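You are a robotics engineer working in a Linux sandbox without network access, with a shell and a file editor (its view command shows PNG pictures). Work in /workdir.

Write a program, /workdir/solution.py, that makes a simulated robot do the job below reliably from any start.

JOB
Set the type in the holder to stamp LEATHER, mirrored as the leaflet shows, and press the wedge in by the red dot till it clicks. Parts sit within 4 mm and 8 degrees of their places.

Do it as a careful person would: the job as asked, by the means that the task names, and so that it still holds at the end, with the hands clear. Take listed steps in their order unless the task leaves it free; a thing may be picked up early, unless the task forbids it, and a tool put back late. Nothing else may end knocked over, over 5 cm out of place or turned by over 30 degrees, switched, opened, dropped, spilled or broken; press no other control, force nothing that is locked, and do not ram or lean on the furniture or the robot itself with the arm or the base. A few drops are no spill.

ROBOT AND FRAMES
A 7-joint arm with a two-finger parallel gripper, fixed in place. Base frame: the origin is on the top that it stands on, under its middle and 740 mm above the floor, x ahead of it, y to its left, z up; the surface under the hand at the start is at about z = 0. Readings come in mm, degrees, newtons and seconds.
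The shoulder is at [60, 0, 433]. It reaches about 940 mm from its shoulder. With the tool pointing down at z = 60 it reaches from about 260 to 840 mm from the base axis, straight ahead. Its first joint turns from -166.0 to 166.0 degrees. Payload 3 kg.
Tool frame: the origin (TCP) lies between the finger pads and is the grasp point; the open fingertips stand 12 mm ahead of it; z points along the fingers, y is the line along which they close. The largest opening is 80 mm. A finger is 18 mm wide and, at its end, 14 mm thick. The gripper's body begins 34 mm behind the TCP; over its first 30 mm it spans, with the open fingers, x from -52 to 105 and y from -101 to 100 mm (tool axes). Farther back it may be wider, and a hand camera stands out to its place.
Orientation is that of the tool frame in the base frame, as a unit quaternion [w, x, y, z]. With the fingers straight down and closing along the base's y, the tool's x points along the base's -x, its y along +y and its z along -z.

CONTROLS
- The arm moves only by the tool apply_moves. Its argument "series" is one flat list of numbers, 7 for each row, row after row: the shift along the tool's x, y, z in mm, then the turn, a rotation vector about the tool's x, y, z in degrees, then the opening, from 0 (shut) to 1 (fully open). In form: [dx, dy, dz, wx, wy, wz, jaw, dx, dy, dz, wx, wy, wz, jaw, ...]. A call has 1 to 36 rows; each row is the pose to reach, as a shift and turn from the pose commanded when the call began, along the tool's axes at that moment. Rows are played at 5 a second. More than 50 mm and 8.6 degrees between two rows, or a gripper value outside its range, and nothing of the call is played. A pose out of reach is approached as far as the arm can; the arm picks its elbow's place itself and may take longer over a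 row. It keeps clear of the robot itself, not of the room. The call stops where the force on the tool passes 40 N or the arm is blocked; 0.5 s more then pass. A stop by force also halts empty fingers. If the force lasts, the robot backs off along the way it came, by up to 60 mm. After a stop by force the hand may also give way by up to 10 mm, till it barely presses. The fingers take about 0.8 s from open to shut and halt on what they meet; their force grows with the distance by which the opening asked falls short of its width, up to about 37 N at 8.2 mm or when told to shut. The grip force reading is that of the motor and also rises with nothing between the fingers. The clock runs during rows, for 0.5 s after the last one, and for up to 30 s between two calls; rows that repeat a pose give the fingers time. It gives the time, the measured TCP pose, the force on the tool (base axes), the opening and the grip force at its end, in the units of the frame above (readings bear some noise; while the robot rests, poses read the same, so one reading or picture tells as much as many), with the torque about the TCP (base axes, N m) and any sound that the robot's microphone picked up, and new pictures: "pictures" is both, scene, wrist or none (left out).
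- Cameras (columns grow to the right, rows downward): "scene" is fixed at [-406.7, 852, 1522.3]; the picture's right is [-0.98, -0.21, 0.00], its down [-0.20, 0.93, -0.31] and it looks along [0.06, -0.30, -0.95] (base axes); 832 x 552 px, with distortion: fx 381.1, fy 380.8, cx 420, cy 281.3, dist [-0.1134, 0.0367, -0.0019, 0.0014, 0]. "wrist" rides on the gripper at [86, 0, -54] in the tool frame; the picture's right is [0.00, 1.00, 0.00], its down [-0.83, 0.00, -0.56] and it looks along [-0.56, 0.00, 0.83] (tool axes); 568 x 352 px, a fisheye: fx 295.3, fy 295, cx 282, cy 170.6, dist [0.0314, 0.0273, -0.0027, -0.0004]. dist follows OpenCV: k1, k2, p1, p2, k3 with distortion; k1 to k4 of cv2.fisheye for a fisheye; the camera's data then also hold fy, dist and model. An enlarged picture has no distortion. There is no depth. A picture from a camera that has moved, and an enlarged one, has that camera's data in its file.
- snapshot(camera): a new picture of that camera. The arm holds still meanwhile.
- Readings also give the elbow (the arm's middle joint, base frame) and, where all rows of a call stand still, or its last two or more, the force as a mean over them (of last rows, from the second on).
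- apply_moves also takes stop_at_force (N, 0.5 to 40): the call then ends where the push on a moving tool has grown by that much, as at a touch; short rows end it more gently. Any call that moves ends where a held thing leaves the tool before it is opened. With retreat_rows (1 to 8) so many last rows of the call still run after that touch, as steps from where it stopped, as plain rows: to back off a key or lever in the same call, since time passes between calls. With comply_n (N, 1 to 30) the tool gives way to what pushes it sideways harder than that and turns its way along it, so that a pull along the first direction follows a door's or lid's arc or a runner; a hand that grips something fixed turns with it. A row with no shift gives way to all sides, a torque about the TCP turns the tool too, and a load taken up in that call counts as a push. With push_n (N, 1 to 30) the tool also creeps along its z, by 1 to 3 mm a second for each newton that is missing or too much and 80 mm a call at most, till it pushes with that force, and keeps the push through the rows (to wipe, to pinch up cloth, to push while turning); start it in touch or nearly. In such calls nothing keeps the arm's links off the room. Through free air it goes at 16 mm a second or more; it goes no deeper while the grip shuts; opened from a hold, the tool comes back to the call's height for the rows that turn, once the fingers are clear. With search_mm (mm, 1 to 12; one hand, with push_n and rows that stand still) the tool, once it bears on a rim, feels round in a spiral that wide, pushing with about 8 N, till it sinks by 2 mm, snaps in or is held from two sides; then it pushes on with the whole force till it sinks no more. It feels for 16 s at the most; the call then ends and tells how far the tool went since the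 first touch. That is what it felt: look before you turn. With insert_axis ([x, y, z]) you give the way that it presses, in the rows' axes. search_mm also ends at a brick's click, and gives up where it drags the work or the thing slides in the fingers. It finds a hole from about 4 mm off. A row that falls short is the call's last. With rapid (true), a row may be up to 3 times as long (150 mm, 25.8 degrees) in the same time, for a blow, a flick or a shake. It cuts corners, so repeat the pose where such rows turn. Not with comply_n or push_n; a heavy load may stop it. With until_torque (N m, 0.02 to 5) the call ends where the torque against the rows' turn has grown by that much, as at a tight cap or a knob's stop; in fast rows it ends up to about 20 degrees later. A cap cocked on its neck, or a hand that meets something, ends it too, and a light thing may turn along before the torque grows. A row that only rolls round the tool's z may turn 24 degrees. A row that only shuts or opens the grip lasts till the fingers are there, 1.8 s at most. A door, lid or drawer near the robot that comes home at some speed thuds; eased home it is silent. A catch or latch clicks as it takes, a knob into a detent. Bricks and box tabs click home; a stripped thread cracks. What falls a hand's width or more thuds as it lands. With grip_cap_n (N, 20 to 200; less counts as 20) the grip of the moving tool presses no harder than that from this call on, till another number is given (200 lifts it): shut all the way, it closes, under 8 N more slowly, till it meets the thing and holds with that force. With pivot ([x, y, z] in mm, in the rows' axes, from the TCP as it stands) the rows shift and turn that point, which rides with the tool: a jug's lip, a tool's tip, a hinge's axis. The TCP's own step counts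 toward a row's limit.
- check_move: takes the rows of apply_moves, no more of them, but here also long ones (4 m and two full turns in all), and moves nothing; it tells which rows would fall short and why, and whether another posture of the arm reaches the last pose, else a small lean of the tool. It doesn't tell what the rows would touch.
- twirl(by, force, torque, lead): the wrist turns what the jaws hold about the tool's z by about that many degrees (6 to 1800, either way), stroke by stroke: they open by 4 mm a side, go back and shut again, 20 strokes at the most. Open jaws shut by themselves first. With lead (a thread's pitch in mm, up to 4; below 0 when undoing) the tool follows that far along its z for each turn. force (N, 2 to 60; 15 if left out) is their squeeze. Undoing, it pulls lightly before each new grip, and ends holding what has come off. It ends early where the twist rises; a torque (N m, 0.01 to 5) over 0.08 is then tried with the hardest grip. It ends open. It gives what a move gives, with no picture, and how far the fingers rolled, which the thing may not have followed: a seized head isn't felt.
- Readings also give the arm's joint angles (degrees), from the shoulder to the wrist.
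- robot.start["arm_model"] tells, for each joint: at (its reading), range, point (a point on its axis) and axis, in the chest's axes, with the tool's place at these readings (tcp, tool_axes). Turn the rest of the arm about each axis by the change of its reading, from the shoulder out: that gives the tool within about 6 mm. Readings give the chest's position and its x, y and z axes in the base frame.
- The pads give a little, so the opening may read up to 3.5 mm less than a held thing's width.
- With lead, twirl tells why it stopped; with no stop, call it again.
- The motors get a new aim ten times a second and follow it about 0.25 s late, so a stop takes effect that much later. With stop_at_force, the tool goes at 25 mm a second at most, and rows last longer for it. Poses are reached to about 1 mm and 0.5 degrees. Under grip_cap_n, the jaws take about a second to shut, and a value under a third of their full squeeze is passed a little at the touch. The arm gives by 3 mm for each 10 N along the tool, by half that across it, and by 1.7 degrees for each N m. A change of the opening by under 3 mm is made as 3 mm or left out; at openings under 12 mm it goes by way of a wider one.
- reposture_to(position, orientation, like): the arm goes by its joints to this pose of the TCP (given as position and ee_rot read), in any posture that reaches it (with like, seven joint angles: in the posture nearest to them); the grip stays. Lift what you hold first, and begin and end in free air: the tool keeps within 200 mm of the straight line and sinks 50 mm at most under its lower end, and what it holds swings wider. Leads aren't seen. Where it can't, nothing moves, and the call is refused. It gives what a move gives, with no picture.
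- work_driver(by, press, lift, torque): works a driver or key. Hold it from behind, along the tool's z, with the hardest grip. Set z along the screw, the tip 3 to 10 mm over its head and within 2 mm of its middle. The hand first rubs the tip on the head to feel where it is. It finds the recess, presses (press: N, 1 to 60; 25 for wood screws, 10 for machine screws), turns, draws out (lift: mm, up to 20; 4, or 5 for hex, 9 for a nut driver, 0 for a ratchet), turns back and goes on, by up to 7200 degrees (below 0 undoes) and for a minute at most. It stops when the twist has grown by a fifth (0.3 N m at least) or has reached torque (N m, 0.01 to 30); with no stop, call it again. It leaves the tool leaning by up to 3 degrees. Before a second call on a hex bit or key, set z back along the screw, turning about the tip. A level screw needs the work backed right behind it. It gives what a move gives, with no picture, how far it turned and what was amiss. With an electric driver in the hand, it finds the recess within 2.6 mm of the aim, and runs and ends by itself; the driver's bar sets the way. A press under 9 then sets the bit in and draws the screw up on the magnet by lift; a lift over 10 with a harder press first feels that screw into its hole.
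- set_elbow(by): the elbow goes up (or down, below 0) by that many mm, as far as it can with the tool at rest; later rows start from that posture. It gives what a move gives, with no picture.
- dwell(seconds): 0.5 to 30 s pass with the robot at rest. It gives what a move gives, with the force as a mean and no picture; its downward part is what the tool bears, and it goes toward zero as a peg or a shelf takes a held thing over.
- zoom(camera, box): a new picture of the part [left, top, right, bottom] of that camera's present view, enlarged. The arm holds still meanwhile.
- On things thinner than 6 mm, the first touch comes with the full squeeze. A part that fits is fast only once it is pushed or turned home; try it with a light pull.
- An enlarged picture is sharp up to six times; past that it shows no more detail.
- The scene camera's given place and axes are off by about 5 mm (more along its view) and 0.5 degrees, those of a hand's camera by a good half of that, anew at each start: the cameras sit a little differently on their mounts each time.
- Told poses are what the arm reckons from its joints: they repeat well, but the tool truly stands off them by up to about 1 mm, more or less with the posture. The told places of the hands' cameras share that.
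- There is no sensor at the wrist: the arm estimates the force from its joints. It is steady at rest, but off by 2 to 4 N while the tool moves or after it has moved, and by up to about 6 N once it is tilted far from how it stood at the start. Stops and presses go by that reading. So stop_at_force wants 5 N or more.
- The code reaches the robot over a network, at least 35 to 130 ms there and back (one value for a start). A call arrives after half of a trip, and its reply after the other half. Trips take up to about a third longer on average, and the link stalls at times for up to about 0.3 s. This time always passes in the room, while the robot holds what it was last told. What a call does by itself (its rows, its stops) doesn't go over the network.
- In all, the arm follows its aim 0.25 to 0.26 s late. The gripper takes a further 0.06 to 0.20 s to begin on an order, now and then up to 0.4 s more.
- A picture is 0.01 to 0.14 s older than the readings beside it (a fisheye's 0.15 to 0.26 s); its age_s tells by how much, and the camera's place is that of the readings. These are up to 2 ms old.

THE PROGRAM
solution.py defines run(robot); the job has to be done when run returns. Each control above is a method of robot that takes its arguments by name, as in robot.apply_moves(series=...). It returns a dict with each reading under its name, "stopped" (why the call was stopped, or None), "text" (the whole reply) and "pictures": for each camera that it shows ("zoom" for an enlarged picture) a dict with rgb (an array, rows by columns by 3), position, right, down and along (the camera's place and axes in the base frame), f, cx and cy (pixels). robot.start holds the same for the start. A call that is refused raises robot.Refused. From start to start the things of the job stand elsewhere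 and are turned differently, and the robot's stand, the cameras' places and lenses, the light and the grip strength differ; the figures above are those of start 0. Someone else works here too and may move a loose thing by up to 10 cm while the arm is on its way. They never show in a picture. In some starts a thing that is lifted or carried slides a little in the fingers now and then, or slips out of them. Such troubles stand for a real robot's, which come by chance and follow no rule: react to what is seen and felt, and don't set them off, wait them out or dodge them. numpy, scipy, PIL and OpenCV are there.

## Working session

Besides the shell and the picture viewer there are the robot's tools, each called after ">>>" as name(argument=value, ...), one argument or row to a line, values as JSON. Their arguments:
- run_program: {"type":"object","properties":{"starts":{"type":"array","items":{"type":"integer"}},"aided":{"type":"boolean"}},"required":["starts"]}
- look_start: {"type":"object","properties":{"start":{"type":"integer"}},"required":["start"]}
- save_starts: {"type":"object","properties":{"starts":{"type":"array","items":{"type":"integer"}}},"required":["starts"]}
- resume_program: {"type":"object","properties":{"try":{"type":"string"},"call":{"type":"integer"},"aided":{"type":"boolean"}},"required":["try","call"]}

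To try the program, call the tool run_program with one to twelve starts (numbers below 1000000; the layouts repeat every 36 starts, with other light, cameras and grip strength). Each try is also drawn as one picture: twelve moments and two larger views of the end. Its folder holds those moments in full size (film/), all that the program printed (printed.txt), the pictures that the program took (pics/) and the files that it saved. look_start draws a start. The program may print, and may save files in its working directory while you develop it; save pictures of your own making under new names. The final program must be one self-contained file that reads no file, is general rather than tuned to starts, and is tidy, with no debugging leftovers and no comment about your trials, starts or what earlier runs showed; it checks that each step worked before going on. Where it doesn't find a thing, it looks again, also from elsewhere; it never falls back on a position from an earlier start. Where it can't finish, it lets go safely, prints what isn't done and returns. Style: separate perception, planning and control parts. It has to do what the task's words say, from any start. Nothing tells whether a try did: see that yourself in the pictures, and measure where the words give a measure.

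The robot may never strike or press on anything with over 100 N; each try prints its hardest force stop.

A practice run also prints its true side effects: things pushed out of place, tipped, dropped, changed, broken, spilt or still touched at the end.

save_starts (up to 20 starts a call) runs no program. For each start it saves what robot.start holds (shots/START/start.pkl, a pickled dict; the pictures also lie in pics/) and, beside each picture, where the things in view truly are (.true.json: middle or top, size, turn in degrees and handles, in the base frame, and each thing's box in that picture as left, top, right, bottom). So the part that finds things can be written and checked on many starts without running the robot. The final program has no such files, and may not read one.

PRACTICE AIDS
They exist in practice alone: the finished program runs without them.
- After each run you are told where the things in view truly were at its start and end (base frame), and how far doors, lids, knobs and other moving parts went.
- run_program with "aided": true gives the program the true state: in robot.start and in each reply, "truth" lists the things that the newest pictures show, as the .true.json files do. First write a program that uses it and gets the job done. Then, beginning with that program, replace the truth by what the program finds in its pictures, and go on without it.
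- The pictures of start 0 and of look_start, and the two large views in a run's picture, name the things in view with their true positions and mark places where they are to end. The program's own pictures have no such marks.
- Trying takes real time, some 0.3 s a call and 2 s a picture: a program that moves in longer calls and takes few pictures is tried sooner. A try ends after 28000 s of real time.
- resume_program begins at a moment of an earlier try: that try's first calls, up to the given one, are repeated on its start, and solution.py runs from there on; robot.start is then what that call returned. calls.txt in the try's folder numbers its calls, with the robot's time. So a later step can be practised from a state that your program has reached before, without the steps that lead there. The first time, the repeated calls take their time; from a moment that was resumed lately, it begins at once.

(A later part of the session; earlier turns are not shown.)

>>> run_program(
  starts=[231,232,233,234,235,236,237,238,239,240,241,242],
)

```text
start 231: the program ran to its end; ended at 472 s after 312 calls; force stops 0; side effects: none; picture: runs/053_start231/film.png
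truly, at the start (base frame, mm): letter l type middle [240.0, -144.0, 12.0], turned 94.0 degrees; letter e type middle [300.0, -63.0, 12.0], turned -17.0 degrees; letter a type middle [654.0, -168.0, 12.0], turned 178.0 degrees; letter t type middle [314.0, -104.0, 12.0], turned 140.0 degrees; letter h type middle [840.0, -265.0, 12.0], turned 86.0 degrees; letter e type middle [609.0, -211.0, 12.0], turned -105.0 degrees; letter r type middle [169.0, -273.0, 12.0], turned -49.0 degrees; locking wedge middle [642.0, 28.0, 8.0], turned 119.0 degrees; letter f type middle [225.0, -175.0, 12.0], turned -3.0 degrees; letter p type middle [655.0, -105.0, 12.0], turned 5.0 degrees; stamp leaflet middle [392.0, 102.0, 133.0], turned -1.0 degrees; letter k type middle [725.0, -175.0, 12.0], turned -6.0 degrees
truly, at the end (base frame, mm): letter l type middle [528.0, -155.0, 36.0], turned 0.0 degrees; letter e type middle [455.0, -155.0, 36.0], turned -1.0 degrees; letter a type middle [500.0, -155.0, 36.0], turned 0.0 degrees; letter t type middle [485.0, -155.0, 36.0], turned 0.0 degrees; letter h type middle [470.0, -155.0, 36.0], turned 0.0 degrees; letter e type middle [515.0, -155.0, 36.0], turned 0.0 degrees; letter r type middle [440.0, -155.0, 36.0], turned -2.0 degrees; locking wedge middle [424.0, -155.0, 35.0], turned 0.0 degrees; letter p type middle [655.0, -105.0, 12.0], turned 5.0 degrees; stamp leaflet middle [392.0, 102.0, 133.0], turned -1.0 degrees; letter f type middle [225.0, -175.0, 12.0], turned -3.0 degrees; letter k type middle [725.0, -175.0, 12.0], turned -6.0 degrees
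Done: the line is set for LEATHER, mirrored, and the wedge has clicked.

start 232: the program ran to its end; ended at 440 s after 305 calls; force stops 0; side effects: none; picture: runs/053_start232/film.png
truly, at the start (base frame, mm): letter l type middle [24.0, 371.0, 12.0], turned 18.0 degrees; letter e type middle [188.0, 284.0, 12.0], turned -18.0 degrees; letter a type middle [626.0, 249.0, 12.0], turned 146.0 degrees; letter t type middle [158.0, 144.0, 12.0], turned 103.0 degrees; letter h type middle [745.0, 234.0, 12.0], turned 60.0 degrees; letter e type middle [486.0, 190.0, 12.0], turned -65.0 degrees; letter r type middle [6.0, 306.0, 12.0], turned 119.0 degrees; locking wedge middle [697.0, 232.0, 8.0], turned -12.0 degrees; letter k type middle [575.0, 175.0, 12.0], turned -6.0 degrees; pliers middle [698.0, -407.0, 365.0], turned 10.0 degrees; letter p type middle [505.0, 245.0, 12.0], turned 5.0 degrees
truly, at the end (base frame, mm): letter l type middle [378.0, 195.0, 36.0], turned 0.0 degrees; letter e type middle [305.0, 195.0, 36.0], turned 0.0 degrees; letter a type middle [350.0, 195.0, 36.0], turned 0.0 degrees; letter t type middle [335.0, 195.0, 36.0], turned 0.0 degrees; letter h type middle [320.0, 195.0, 36.0], turned 0.0 degrees; letter e type middle [365.0, 195.0, 36.0], turned 0.0 degrees; letter r type middle [291.0, 195.0, 36.0], turned 0.0 degrees; locking wedge middle [274.0, 195.0, 35.0], turned 0.0 degrees; letter p type middle [505.0, 245.0, 12.0], turned 5.0 degrees; stamp leaflet middle [305.0, 461.0, 133.0], turned 6.0 degrees; letter k type middle [575.0, 175.0, 12.0], turned -6.0 degrees
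Done: the line is set for LEATHER, mirrored, and the wedge has clicked.

start 233: the program ran to its end; ended at 427 s after 286 calls; force stops 0; side effects: none; picture: runs/053_start233/film.png
truly, at the start (base frame, mm): letter l type middle [369.0, 1.0, 12.0], turned -154.0 degrees; letter e type middle [511.0, 25.0, 12.0], turned 174.0 degrees; letter a type middle [642.0, -223.0, 12.0], turned 49.0 degrees; letter t type middle [433.0, 27.0, 12.0], turned -94.0 degrees; letter h type middle [650.0, -461.0, 12.0], turned -141.0 degrees; letter e type middle [554.0, -335.0, 12.0], turned -125.0 degrees; letter r type middle [277.0, 133.0, 12.0], turned -122.0 degrees; locking wedge middle [705.0, -507.0, 8.0], turned 17.0 degrees; stamp leaflet middle [723.0, 64.0, 133.0], turned -41.0 degrees; letter f type middle [318.0, 0.0, 12.0], turned -48.0 degrees; letter p type middle [672.0, -255.0, 12.0], turned -40.0 degrees; letter k type middle [672.0, -354.0, 12.0], turned -51.0 degrees
truly, at the end (base frame, mm): letter l type middle [547.0, -200.0, 36.0], turned -45.0 degrees; letter e type middle [537.0, -191.0, 36.0], turned -45.0 degrees; letter a type middle [527.0, -181.0, 36.0], turned -45.0 degrees; letter t type middle [516.0, -170.0, 36.0], turned -45.0 degrees; letter h type middle [505.0, -159.0, 36.0], turned -45.0 degrees; letter e type middle [495.0, -149.0, 36.0], turned -45.0 degrees; letter r type middle [485.0, -139.0, 36.0], turned -45.0 degrees; locking wedge middle [473.0, -126.0, 35.0], turned -45.0 degrees; letter p type middle [672.0, -255.0, 12.0], turned -40.0 degrees; stamp leaflet middle [723.0, 64.0, 133.0], turned -41.0 degrees; letter k type middle [672.0, -354.0, 12.0], turned -51.0 degrees; letter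 f type middle [318.0, 0.0, 12.0], turned -48.0 degrees
Done: the line is set for LEATHER, mirrored, and the wedge has clicked.

start 234: the program ran to its end; ended at 410 s after 270 calls; force stops 0; side effects: none; picture: runs/053_start234/film.png
truly, at the start (base frame, mm): letter l type middle [291.0, -196.0, 12.0], turned 124.0 degrees; letter e type middle [290.0, -320.0, 12.0], turned -135.0 degrees; letter a type middle [194.0, -623.0, 12.0], turned -110.0 degrees; letter t type middle [52.0, -427.0, 12.0], turned 140.0 degrees; letter h type middle [207.0, -667.0, 12.0], turned -114.0 degrees; letter e type middle [25.0, -621.0, 12.0], turned 150.0 degrees; letter r type middle [226.0, -160.0, 12.0], turned 167.0 degrees; locking wedge middle [232.0, -810.0, 8.0], turned -117.0 degrees; stamp leaflet middle [523.0, -399.0, 133.0], turned -95.0 degrees; letter f type middle [225.0, -225.0, 12.0], turned -93.0 degrees; letter p type middle [295.0, -655.0, 12.0], turned -85.0 degrees
truly, at the end (base frame, mm): letter l type middle [245.0, -528.0, 36.0], turned -90.0 degrees; letter e type middle [245.0, -515.0, 36.0], turned -90.0 degrees; letter a type middle [245.0, -500.0, 36.0], turned -90.0 degrees; letter t type middle [245.0, -485.0, 36.0], turned -90.0 degrees; letter h type middle [245.0, -470.0, 36.0], turned -90.0 degrees; letter e type middle [245.0, -455.0, 36.0], turned -90.0 degrees; letter r type middle [245.0, -441.0, 36.0], turned -90.0 degrees; locking wedge middle [245.0, -424.0, 35.0], turned -90.0 degrees; letter p type middle [295.0, -655.0, 12.0], turned -85.0 degrees; stamp leaflet middle [523.0, -399.0, 133.0], turned -95.0 degrees; letter f type middle [225.0, -225.0, 12.0], turned -93.0 degrees; letter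 k type middle [225.0, -725.0, 12.0], turned -96.0 degrees
Done: the line is set for LEATHER, mirrored, and the wedge has clicked.

start 235: the program ran to its end; ended at 1347 s after 767 calls; force stops 0; side effects: none; picture: runs/053_start235/film.png
truly, at the start (base frame, mm): letter l type middle [317.0, -258.0, 12.0], turned 35.0 degrees; letter e type middle [219.0, -244.0, 12.0], turned 42.0 degrees; letter a type middle [263.0, -647.0, 12.0], turned -164.0 degrees; letter t type middle [122.0, -306.0, 12.0], turned 85.0 degrees; letter h type middle [202.0, -753.0, 12.0], turned -22.0 degrees; letter e type middle [68.0, -471.0, 12.0], turned 130.0 degrees; letter r type middle [297.0, -159.0, 12.0], turned 148.0 degrees; locking wedge middle [134.0, -792.0, 8.0], turned -118.0 degrees; stamp leaflet middle [487.0, -431.0, 133.0], turned -101.0 degrees; letter f type middle [225.0, -175.0, 12.0], turned -93.0 degrees
truly, at the end (base frame, mm): letter l type middle [245.0, -478.0, 36.0], turned -90.0 degrees; letter e type middle [245.0, -405.0, 36.0], turned -90.0 degrees; letter a type middle [245.0, -450.0, 36.0], turned -90.0 degrees; letter t type middle [245.0, -435.0, 36.0], turned -90.0 degrees; letter h type middle [245.0, -420.0, 36.0], turned 90.0 degrees; letter e type middle [245.0, -465.0, 36.0], turned -90.0 degrees; letter r type middle [245.0, -391.0, 36.0], turned -90.0 degrees; locking wedge middle [245.0, -374.0, 35.0], turned -90.0 degrees; stamp leaflet middle [487.0, -431.0, 133.0], turned -101.0 degrees; letter p type middle [295.0, -605.0, 12.0], turned -85.0 degrees; letter k type middle [224.0, -674.0, 12.0], turned -95.0 degrees; letter f type middle [225.0, -175.0, 12.0], turned -93.0 degrees
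Trying again: the part slipped out of the fingers.
Trying again: the L does not lie as it did.
Trying again: the L does not lie as it did.
Trying again: the part slipped out of the fingers.
Trying again: the part slipped out of the fingers.
Trying again: the part slipped out of the fingers.
Trying again: the part slipped out of the fingers.
Trying again: the part slipped out of the fingers.
Done: the line is set for LEATHER, mirrored, and the wedge has clicked.

start 236: the program ran to its end; ended at 383 s after 279 calls; force stops 0; side effects: none; picture: runs/053_start236/film.png
truly, at the start (base frame, mm): letter l type middle [328.0, -89.0, 12.0], turned -76.0 degrees; letter e type middle [337.0, -15.0, 12.0], turned -58.0 degrees; letter a type middle [690.0, -86.0, 12.0], turned -44.0 degrees; letter t type middle [279.0, -228.0, 12.0], turned -9.0 degrees; letter h type middle [717.0, -302.0, 12.0], turned 141.0 degrees; letter e type middle [652.0, -191.0, 12.0], turned -29.0 degrees; letter r type middle [55.0, -228.0, 12.0], turned 21.0 degrees; locking wedge middle [714.0, -224.0, 8.0], turned -6.0 degrees; letter f type middle [225.0, -175.0, 12.0], turned -3.0 degrees
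truly, at the end (base frame, mm): letter l type middle [528.0, -155.0, 36.0], turned 0.0 degrees; letter e type middle [515.0, -155.0, 36.0], turned 0.0 degrees; letter a type middle [500.0, -155.0, 36.0], turned 0.0 degrees; letter t type middle [485.0, -155.0, 36.0], turned 0.0 degrees; letter h type middle [470.0, -155.0, 36.0], turned 180.0 degrees; letter e type middle [455.0, -155.0, 36.0], turned 0.0 degrees; letter r type middle [441.0, -155.0, 36.0], turned 0.0 degrees; locking wedge middle [424.0, -155.0, 35.0], turned 0.0 degrees; letter p type middle [655.0, -105.0, 12.0], turned 5.0 degrees; stamp leaflet middle [586.0, 83.0, 133.0], turned 2.0 degrees; letter f type middle [225.0, -175.0, 12.0], turned -3.0 degrees; letter k type middle [725.0, -175.0, 12.0], turned -6.0 degrees
Done: the line is set for LEATHER, mirrored, and the wedge has clicked.

start 237: the program ran to its end; ended at 688 s after 462 calls; force stops 0; side effects: none; picture: runs/053_start237/film.png
truly, at the start (base frame, mm): letter l type middle [151.0, -278.0, 12.0], turned -125.0 degrees; letter e type middle [194.0, -264.0, 12.0], turned -117.0 degrees; letter a type middle [526.0, -394.0, 12.0], turned -120.0 degrees; letter t type middle [139.0, -408.0, 12.0], turned 180.0 degrees; letter h type middle [396.0, -651.0, 12.0], turned -108.0 degrees; letter e type middle [491.0, -414.0, 12.0], turned -156.0 degrees; letter r type middle [23.0, -193.0, 12.0], turned -46.0 degrees; locking wedge middle [524.0, -525.0, 8.0], turned 19.0 degrees; letter f type middle [106.0, -212.0, 12.0], turned -48.0 degrees; letter p type middle [460.0, -467.0, 12.0], turned -40.0 degrees
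truly, at the end (base frame, mm): letter l type middle [335.0, -412.0, 36.0], turned -45.0 degrees; letter e type middle [326.0, -403.0, 36.0], turned -45.0 degrees; letter a type middle [315.0, -392.0, 36.0], turned -45.0 degrees; letter t type middle [304.0, -381.0, 36.0], turned -45.0 degrees; letter h type middle [293.0, -371.0, 36.0], turned -45.0 degrees; letter e type middle [283.0, -361.0, 36.0], turned -45.0 degrees; letter r type middle [273.0, -350.0, 36.0], turned -45.0 degrees; locking wedge middle [261.0, -338.0, 35.0], turned -45.0 degrees; letter p type middle [460.0, -467.0, 12.0], turned -40.0 degrees; stamp leaflet middle [464.0, -115.0, 133.0], turned -44.0 degrees; letter f type middle [106.0, -212.0, 12.0], turned -48.0 degrees; letter k type middle [460.0, -566.0, 12.0], turned -51.0 degrees
Trying again: the part slipped out of the fingers.
Trying again: the part slipped out of the fingers.
Done: the line is set for LEATHER, mirrored, and the wedge has clicked.

start 238: the program ran to its end; ended at 502 s after 323 calls; force stops 0; side effects: none; picture: runs/053_start238/film.png
truly, at the start (base frame, mm): letter l type middle [324.0, 64.0, 12.0], turned -159.0 degrees; letter e type middle [493.0, 26.0, 12.0], turned -153.0 degrees; letter a type middle [636.0, -168.0, 12.0], turned -174.0 degrees; letter t type middle [366.0, -54.0, 12.0], turned 117.0 degrees; letter h type middle [713.0, -502.0, 12.0], turned 59.0 degrees; letter e type middle [527.0, -407.0, 12.0], turned -10.0 degrees; letter r type middle [259.0, 121.0, 12.0], turned -120.0 degrees; locking wedge middle [754.0, -365.0, 8.0], turned -59.0 degrees; stamp leaflet middle [718.0, 34.0, 133.0], turned -44.0 degrees; letter f type middle [318.0,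 0.0, 12.0], turned -48.0 degrees; letter p type middle [672.0, -255.0, 12.0], turned -40.0 degrees
truly, at the end (base frame, mm): letter l type middle [546.0, -200.0, 36.0], turned -45.0 degrees; letter e type middle [495.0, -149.0, 36.0], turned -45.0 degrees; letter a type middle [527.0, -180.0, 36.0], turned -45.0 degrees; letter t type middle [516.0, -170.0, 36.0], turned -45.0 degrees; letter h type middle [505.0, -159.0, 36.0], turned 135.0 degrees; letter e type middle [538.0, -191.0, 36.0], turned -45.0 degrees; letter r type middle [485.0, -139.0, 36.0], turned -45.0 degrees; locking wedge middle [473.0, -126.0, 35.0], turned -44.0 degrees; letter p type middle [672.0, -255.0, 12.0], turned -40.0 degrees; stamp leaflet middle [718.0, 34.0, 133.0], turned -44.0 degrees; letter k type middle [672.0, -354.0, 12.0], turned -51.0 degrees; letter f type middle [318.0, 0.0, 12.0], turned -48.0 degrees
Trying again: the part slipped out of the fingers.
Done: the line is set for LEATHER, mirrored, and the wedge has clicked.

start 239: the program ran to its end; ended at 649 s after 422 calls; force stops 1, the hardest at 40 N; side effects: none; picture: runs/053_start239/film.png
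truly, at the start (base frame, mm): letter l type middle [432.0, 60.0, 12.0], turned 52.0 degrees; letter e type middle [372.0, 40.0, 12.0], turned -49.0 degrees; letter a type middle [654.0, -343.0, 12.0], turned 79.0 degrees; letter t type middle [485.0, 11.0, 12.0], turned -64.0 degrees; letter h type middle [690.0, -432.0, 12.0], turned 83.0 degrees; letter e type middle [377.0, -242.0, 12.0], turned 76.0 degrees; letter r type middle [262.0, 128.0, 12.0], turned 73.0 degrees; locking wedge middle [671.0, -300.0, 8.0], turned 79.0 degrees; letter p type middle [601.0, -184.0, 12.0], turned -40.0 degrees; letter k type middle [601.0, -283.0, 12.0], turned -51.0 degrees; stamp leaflet middle [679.0, 25.0, 133.0], turned -44.0 degrees
truly, at the end (base frame, mm): letter l type middle [476.0, -129.0, 36.0], turned -45.0 degrees; letter e type middle [425.0, -78.0, 36.0], turned -45.0 degrees; letter a type middle [456.0, -110.0, 36.0], turned -45.0 degrees; letter t type middle [445.0, -99.0, 36.0], turned -45.0 degrees; letter h type middle [434.0, -88.0, 36.0], turned 135.0 degrees; letter e type middle [467.0, -120.0, 36.0], turned -45.0 degrees; letter r type middle [414.0, -68.0, 36.0], turned -45.0 degrees; locking wedge middle [402.0, -56.0, 35.0], turned -45.0 degrees; letter p type middle [601.0, -184.0, 12.0], turned -40.0 degrees; stamp leaflet middle [679.0, 25.0, 133.0], turned -44.0 degrees; letter f type middle [247.0, 71.0, 12.0], turned -48.0 degrees; letter k type middle [601.0, -283.0, 12.0], turned -51.0 degrees
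Trying again: the part slipped out of the fingers.
Trying again: the part slipped out of the fingers.
Trying again: the part slipped out of the fingers.
Done: the line is set for LEATHER, mirrored, and the wedge has clicked.

start 240: the program ran to its end; ended at 466 s after 320 calls; force stops 1, the hardest at 40 N; side effects: none; picture: runs/053_start240/film.png
truly, at the start (base frame, mm): letter l type middle [294.0, -210.0, 12.0], turned -80.0 degrees; letter e type middle [264.0, -156.0, 12.0], turned -170.0 degrees; letter a type middle [260.0, -513.0, 12.0], turned -117.0 degrees; letter t type middle [143.0, -234.0, 12.0], turned 103.0 degrees; letter h type middle [226.0, -709.0, 12.0], turned -159.0 degrees; letter e type middle [33.0, -504.0, 12.0], turned 61.0 degrees; letter r type middle [270.0, -95.0, 12.0], turned 58.0 degrees; locking wedge middle [340.0, -621.0, 8.0], turned 147.0 degrees; letter p type middle [245.0, -555.0, 12.0], turned -85.0 degrees; letter f type middle [175.0, -125.0, 12.0], turned -93.0 degrees; letter k type middle [175.0, -625.0, 12.0], turned -96.0 degrees
truly, at the end (base frame, mm): letter l type middle [195.0, -428.0, 36.0], turned -90.0 degrees; letter e type middle [195.0, -355.0, 36.0], turned -90.0 degrees; letter a type middle [195.0, -400.0, 36.0], turned -90.0 degrees; letter t type middle [195.0, -385.0, 36.0], turned -90.0 degrees; letter h type middle [195.0, -370.0, 36.0], turned -90.0 degrees; letter e type middle [195.0, -415.0, 36.0], turned -90.0 degrees; letter r type middle [195.0, -341.0, 36.0], turned -90.0 degrees; locking wedge middle [195.0, -324.0, 35.0], turned -90.0 degrees; letter p type middle [245.0, -555.0, 12.0], turned -85.0 degrees; letter f type middle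 [175.0, -125.0, 12.0], turned -93.0 degrees; letter k type middle [175.0, -625.0, 12.0], turned -96.0 degrees; stamp leaflet middle [506.0, -434.0, 133.0], turned -91.0 degrees
Trying again: the part slipped out of the fingers.
Trying again: the part slipped out of the fingers.
Done: the line is set for LEATHER, mirrored, and the wedge has clicked.

start 241: the program ran to its end; ended at 539 s after 350 calls; force stops 1, the hardest at 40 N; side effects: none; picture: runs/053_start241/film.png
truly, at the start (base frame, mm): letter l type middle [448.0, 171.0, 12.0], turned 37.0 degrees; letter e type middle [284.0, 77.0, 12.0], turned -20.0 degrees; letter a type middle [212.0, -386.0, 12.0], turned 10.0 degrees; letter t type middle [331.0, -4.0, 12.0], turned 11.0 degrees; letter h type middle [167.0, -436.0, 12.0], turned -78.0 degrees; letter e type middle [140.0, -174.0, 12.0], turned -153.0 degrees; letter r type middle [191.0, 282.0, 12.0], turned 22.0 degrees; locking wedge middle [229.0, -456.0, 8.0], turned 23.0 degrees; letter k type middle [225.0, -325.0, 12.0], turned -96.0 degrees; letter p type middle [295.0, -255.0, 12.0], turned -85.0 degrees; stamp leaflet middle [514.0, -129.0, 133.0], turned -92.0 degrees
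truly, at the end (base frame, mm): letter l type middle [245.0, -128.0, 36.0], turned -90.0 degrees; letter e type middle [245.0, -55.0, 36.0], turned -90.0 degrees; letter a type middle [245.0, -100.0, 36.0], turned -90.0 degrees; letter t type middle [245.0, -85.0, 36.0], turned -90.0 degrees; letter h type middle [245.0, -70.0, 36.0], turned -90.0 degrees; letter e type middle [245.0, -115.0, 36.0], turned -90.0 degrees; letter r type middle [245.0, -41.0, 36.0], turned -90.0 degrees; locking wedge middle [245.0, -24.0, 35.0], turned -90.0 degrees; letter p type middle [295.0, -255.0, 12.0], turned -85.0 degrees; stamp leaflet middle [514.0, -129.0, 133.0], turned -92.0 degrees; letter f type middle [225.0, 175.0, 12.0], turned -93.0 degrees; letter k type middle [225.0, -325.0, 12.0], turned -96.0 degrees
Trying again: the part slipped out of the fingers.
Done: the line is set for LEATHER, mirrored, and the wedge has clicked.

start 242: the program ran to its end; ended at 458 s after 312 calls; force stops 0; side effects: none; picture: runs/053_start242/film.png
truly, at the start (base frame, mm): letter l type middle [356.0, 227.0, 12.0], turned 29.0 degrees; letter e type middle [481.0, 67.0, 12.0], turned -167.0 degrees; letter a type middle [516.0, -286.0, 12.0], turned 128.0 degrees; letter t type middle [191.0, 57.0, 12.0], turned -19.0 degrees; letter h type middle [694.0, -294.0, 12.0], turned 105.0 degrees; letter e type middle [461.0, -143.0, 12.0], turned -87.0 degrees; letter r type middle [252.0, 280.0, 12.0], turned -31.0 degrees; locking wedge middle [584.0, -313.0, 8.0], turned 2.0 degrees; letter k type middle [530.0, -212.0, 12.0], turned -51.0 degrees; letter p type middle [530.0, -113.0, 12.0], turned -40.0 degrees
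truly, at the end (base frame, mm): letter l type middle [405.0, -59.0, 36.0], turned -45.0 degrees; letter e type middle [396.0, -50.0, 36.0], turned -45.0 degrees; letter a type middle [386.0, -39.0, 36.0], turned -45.0 degrees; letter t type middle [375.0, -28.0, 36.0], turned -45.0 degrees; letter h type middle [364.0, -17.0, 36.0], turned 135.0 degrees; letter e type middle [354.0, -7.0, 36.0], turned -45.0 degrees; letter r type middle [344.0, 3.0, 36.0], turned -45.0 degrees; locking wedge middle [331.0, 15.0, 35.0], turned 136.0 degrees; letter p type middle [530.0, -113.0, 12.0], turned -40.0 degrees; letter k type middle [530.0, -212.0, 12.0], turned -51.0 degrees; letter f type middle [177.0, 141.0, 12.0], turned -48.0 degrees; stamp leaflet middle [599.0, 193.0, 133.0], turned -48.0 degrees
Trying again: the part slipped out of the fingers.
Done: the line is set for LEATHER, mirrored, and the wedge has clicked.
```

View /workdir/runs/053_start235/film.png

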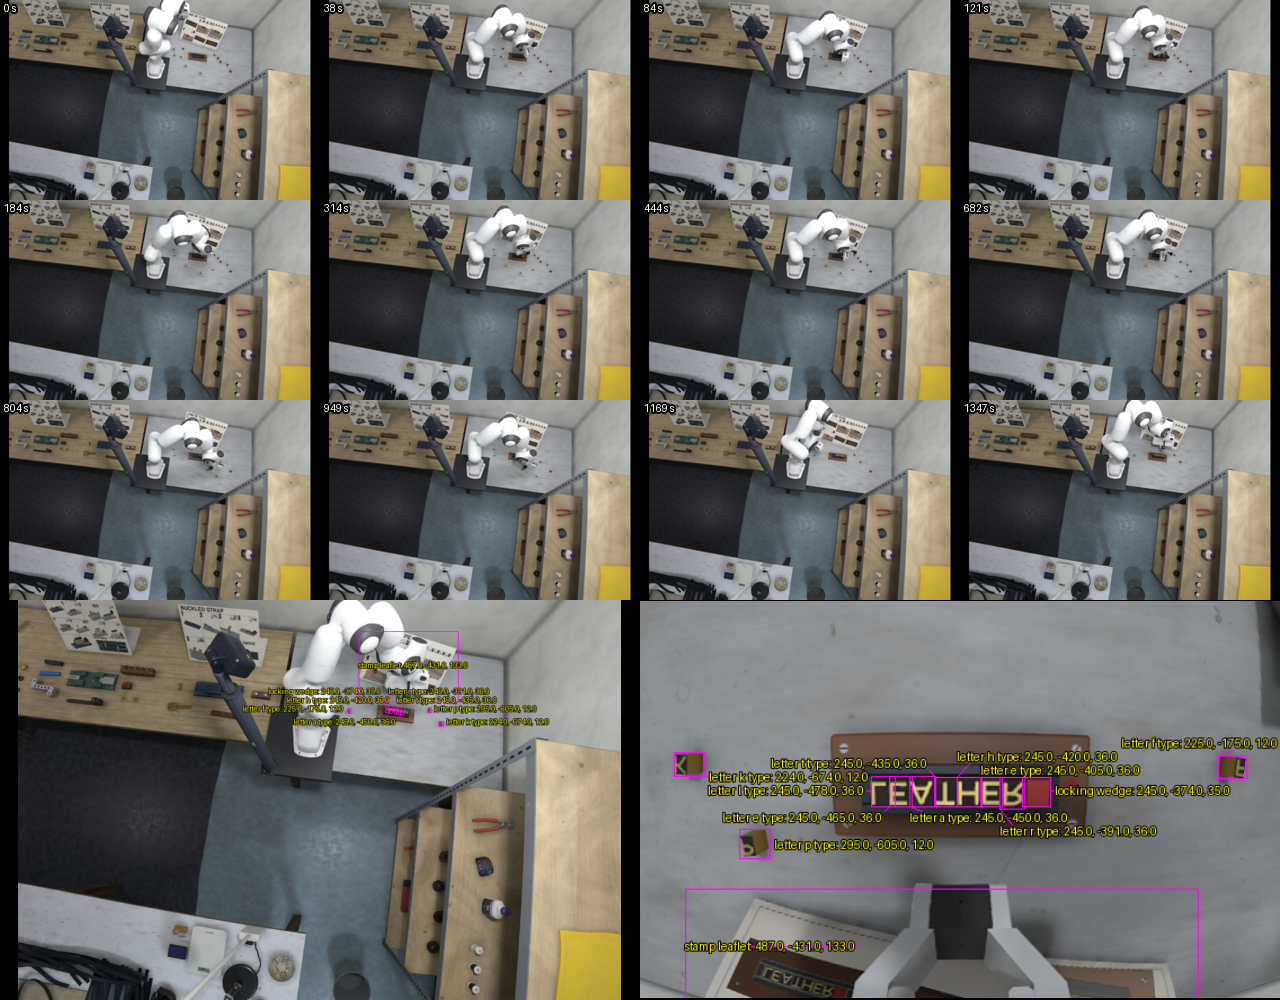

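View /workdir/runs/053_start242/film.png

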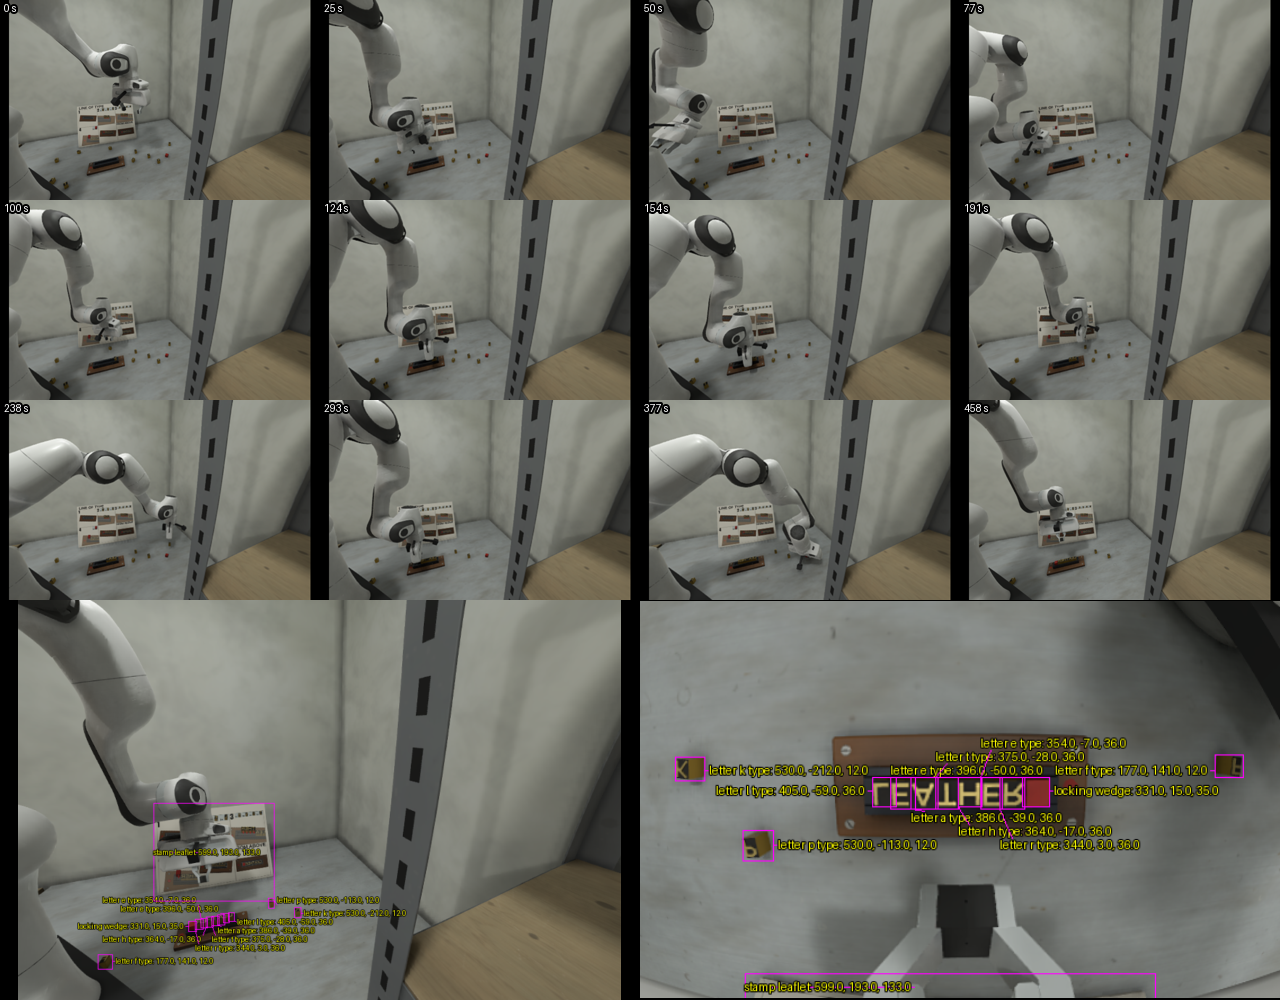

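```bash
cd /workdir && md5sum solution.py && ls runs/053_start235 && grep -ciE "click" runs/053_start2*/calls.txt; grep -nE "open\(|np\.load|pickle|imread|imwrite|truth|TODO|debug" solution.py; head -60 solution.py
```

```text
5d52d6fc70f3e210104f06833895655d  solution.py
calls.txt
film
film.png
pics
printed.txt
solution.py
runs/053_start231/calls.txt:0
runs/053_start232/calls.txt:0
runs/053_start233/calls.txt:0
runs/053_start234/calls.txt:0
runs/053_start235/calls.txt:0
runs/053_start236/calls.txt:0
runs/053_start237/calls.txt:0
runs/053_start238/calls.txt:0
runs/053_start239/calls.txt:0
runs/053_start240/calls.txt:0
runs/053_start241/calls.txt:0
runs/053_start242/calls.txt:0
"""Set a line of brass type in its holder and lock it with the wedge.

The file has five parts: geometry and models, perception, planning, control and the job itself.
Lengths are in mm and angles in degrees; a pose is a 4 x 4 matrix in the base frame.
"""
import contextlib
import copy
import functools
import itertools
from dataclasses import dataclass, field, replace

import cv2
import numpy as np
from scipy import ndimage
from scipy.optimize import least_squares, minimize
from scipy.sparse.csgraph import dijkstra
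from scipy.spatial import ConvexHull
from scipy.spatial.transform import Rotation

WEDGE = "wedge"
UNREAD = "unread type"
LINE = [*"LEATHER", WEDGE]


class Setback(Exception):
    """A step did not work, but a fresh look and another attempt may still do it."""


class Slipped(Setback):
    """The held part has left the fingers."""


class Bumped(Setback):
    """The arm has met something on its way."""


class Blocked(Setback):
    """The held part does not go into the channel."""


class Refusal(Setback):
    """The robot has refused a move; nothing has moved."""


class OutOfReach(Setback):
    """The arm has fallen short of a pose."""


class GiveUp(Exception):
    """The job cannot be finished."""


# ======================================================================================
# Geometry and models
# ======================================================================================

AXES = np.r_[np.eye(3), -np.eye(3)]
UP = AXES[2]
```

```bash
cd /workdir && grep -n -i "click" solution.py; echo; n=0; s=0; d=0; for r in runs/*_start*; do if [ -f $r/solution.py ] && [ "$(md5sum < $r/solution.py)" = "$(md5sum < solution.py)" ] && [ -f $r/printed.txt ]; then n=$((n+1)); k=$(grep -c "slipped" $r/printed.txt); [ $k -gt 0 ] && s=$((s+1)); grep -q "^Done" $r/printed.txt && d=$((d+1)); echo "$r slips=$k other=$(grep -v -e slipped -e '^Done' $r/printed.txt | sort | uniq -c | tr -s ' ' | tr '\n' ';')"; fi; done; echo "tries $n done $d with slips $s"
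```

```text
1484:        self.held_width, self.clicked, self.at_rest = None, False, True
1508:        self.clicked |= any("snap" in line or "click" in line for line in heard)
1825:        A wedge that has failed to click does not count till it has been set anew.
1954:        """Press the wedge down with the shut fingertips till it clicks."""
1962:                if not arm.clicked:
1966:        if not arm.clicked:
1968:            raise Setback("the wedge did not click")
2010:        bench, index, clicked = self.bench, len(self.bench.line), self.arm.clicked
2017:        elif not self.holder_known and not clicked:
2020:        elif strays and not clicked and [(part.name, part.measured) for part in strays] != [(wanted, True)]:
2022:        elif wanted in (WEDGE, None) and not self.letters_read and not clicked:
2025:        elif wanted and not clicked:
2027:        elif not clicked:
2038:            raise GiveUp("the wedge has clicked, but the line does not read right")
2125:        tasks += ["press the wedge home"] * (not self.arm.clicked)
2133:        print("Done: the line is set for LEATHER, mirrored, and the wedge has clicked.")

runs/049_start207 slips=5 other= 1 Trying again: the E was not gripped as planned.;
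runs/049_start209 slips=0 other= 1 Trying again: the A does not lie as it did.; 1 Trying again: the L was not gripped as planned.;
runs/049_start210 slips=1 other=
runs/049_start211 slips=2 other= 1 Trying again: the L was not gripped as planned.; 1 Trying again: the way to the L is no longer free.;
runs/049_start212 slips=0 other=
runs/049_start213 slips=1 other=
runs/049_start214 slips=0 other= 1 Trying again: the R was not gripped as planned.;
runs/049_start215 slips=2 other= 2 Trying again: the unread type does not lie as it did.;
runs/049_start216 slips=0 other=
runs/049_start217 slips=2 other=
runs/049_start218 slips=0 other=
runs/052_start219 slips=0 other= 1 Trying again: the E was not gripped as planned.; 1 Trying again: the wedge did not go into the channel.;
runs/052_start220 slips=7 other= 1 Trying again: the E was not gripped as planned.; 2 Trying again: the unread type does not lie as it did.;
runs/052_start221 slips=3 other=
runs/052_start222 slips=0 other=
runs/052_start223 slips=0 other= 1 Trying again: the wedge was not gripped as planned.;
runs/052_start224 slips=1 other= 1 Trying again: the A is no longer where it was.; 1 Trying again: the L does not lie as it did.;
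runs/052_start225 slips=0 other=
runs/052_start226 slips=0 other= 1 Trying again: the way to the E is no longer free.;
runs/052_start227 slips=0 other=
runs/052_start228 slips=2 other=
runs/052_start229 slips=0 other=
runs/052_start230 slips=0 other=
runs/053_start231 slips=0 other=
runs/053_start232 slips=0 other=
runs/053_start233 slips=0 other=
runs/053_start234 slips=0 other=
runs/053_start235 slips=6 other= 2 Trying again: the L does not lie as it did.;
runs/053_start236 slips=0 other=
runs/053_start237 slips=2 other=
runs/053_start238 slips=1 other=
runs/053_start239 slips=3 other=
runs/053_start240 slips=2 other=
runs/053_start241 slips=1 other=
runs/053_start242 slips=1 other=
tries 35 done 35 with slips 17
```

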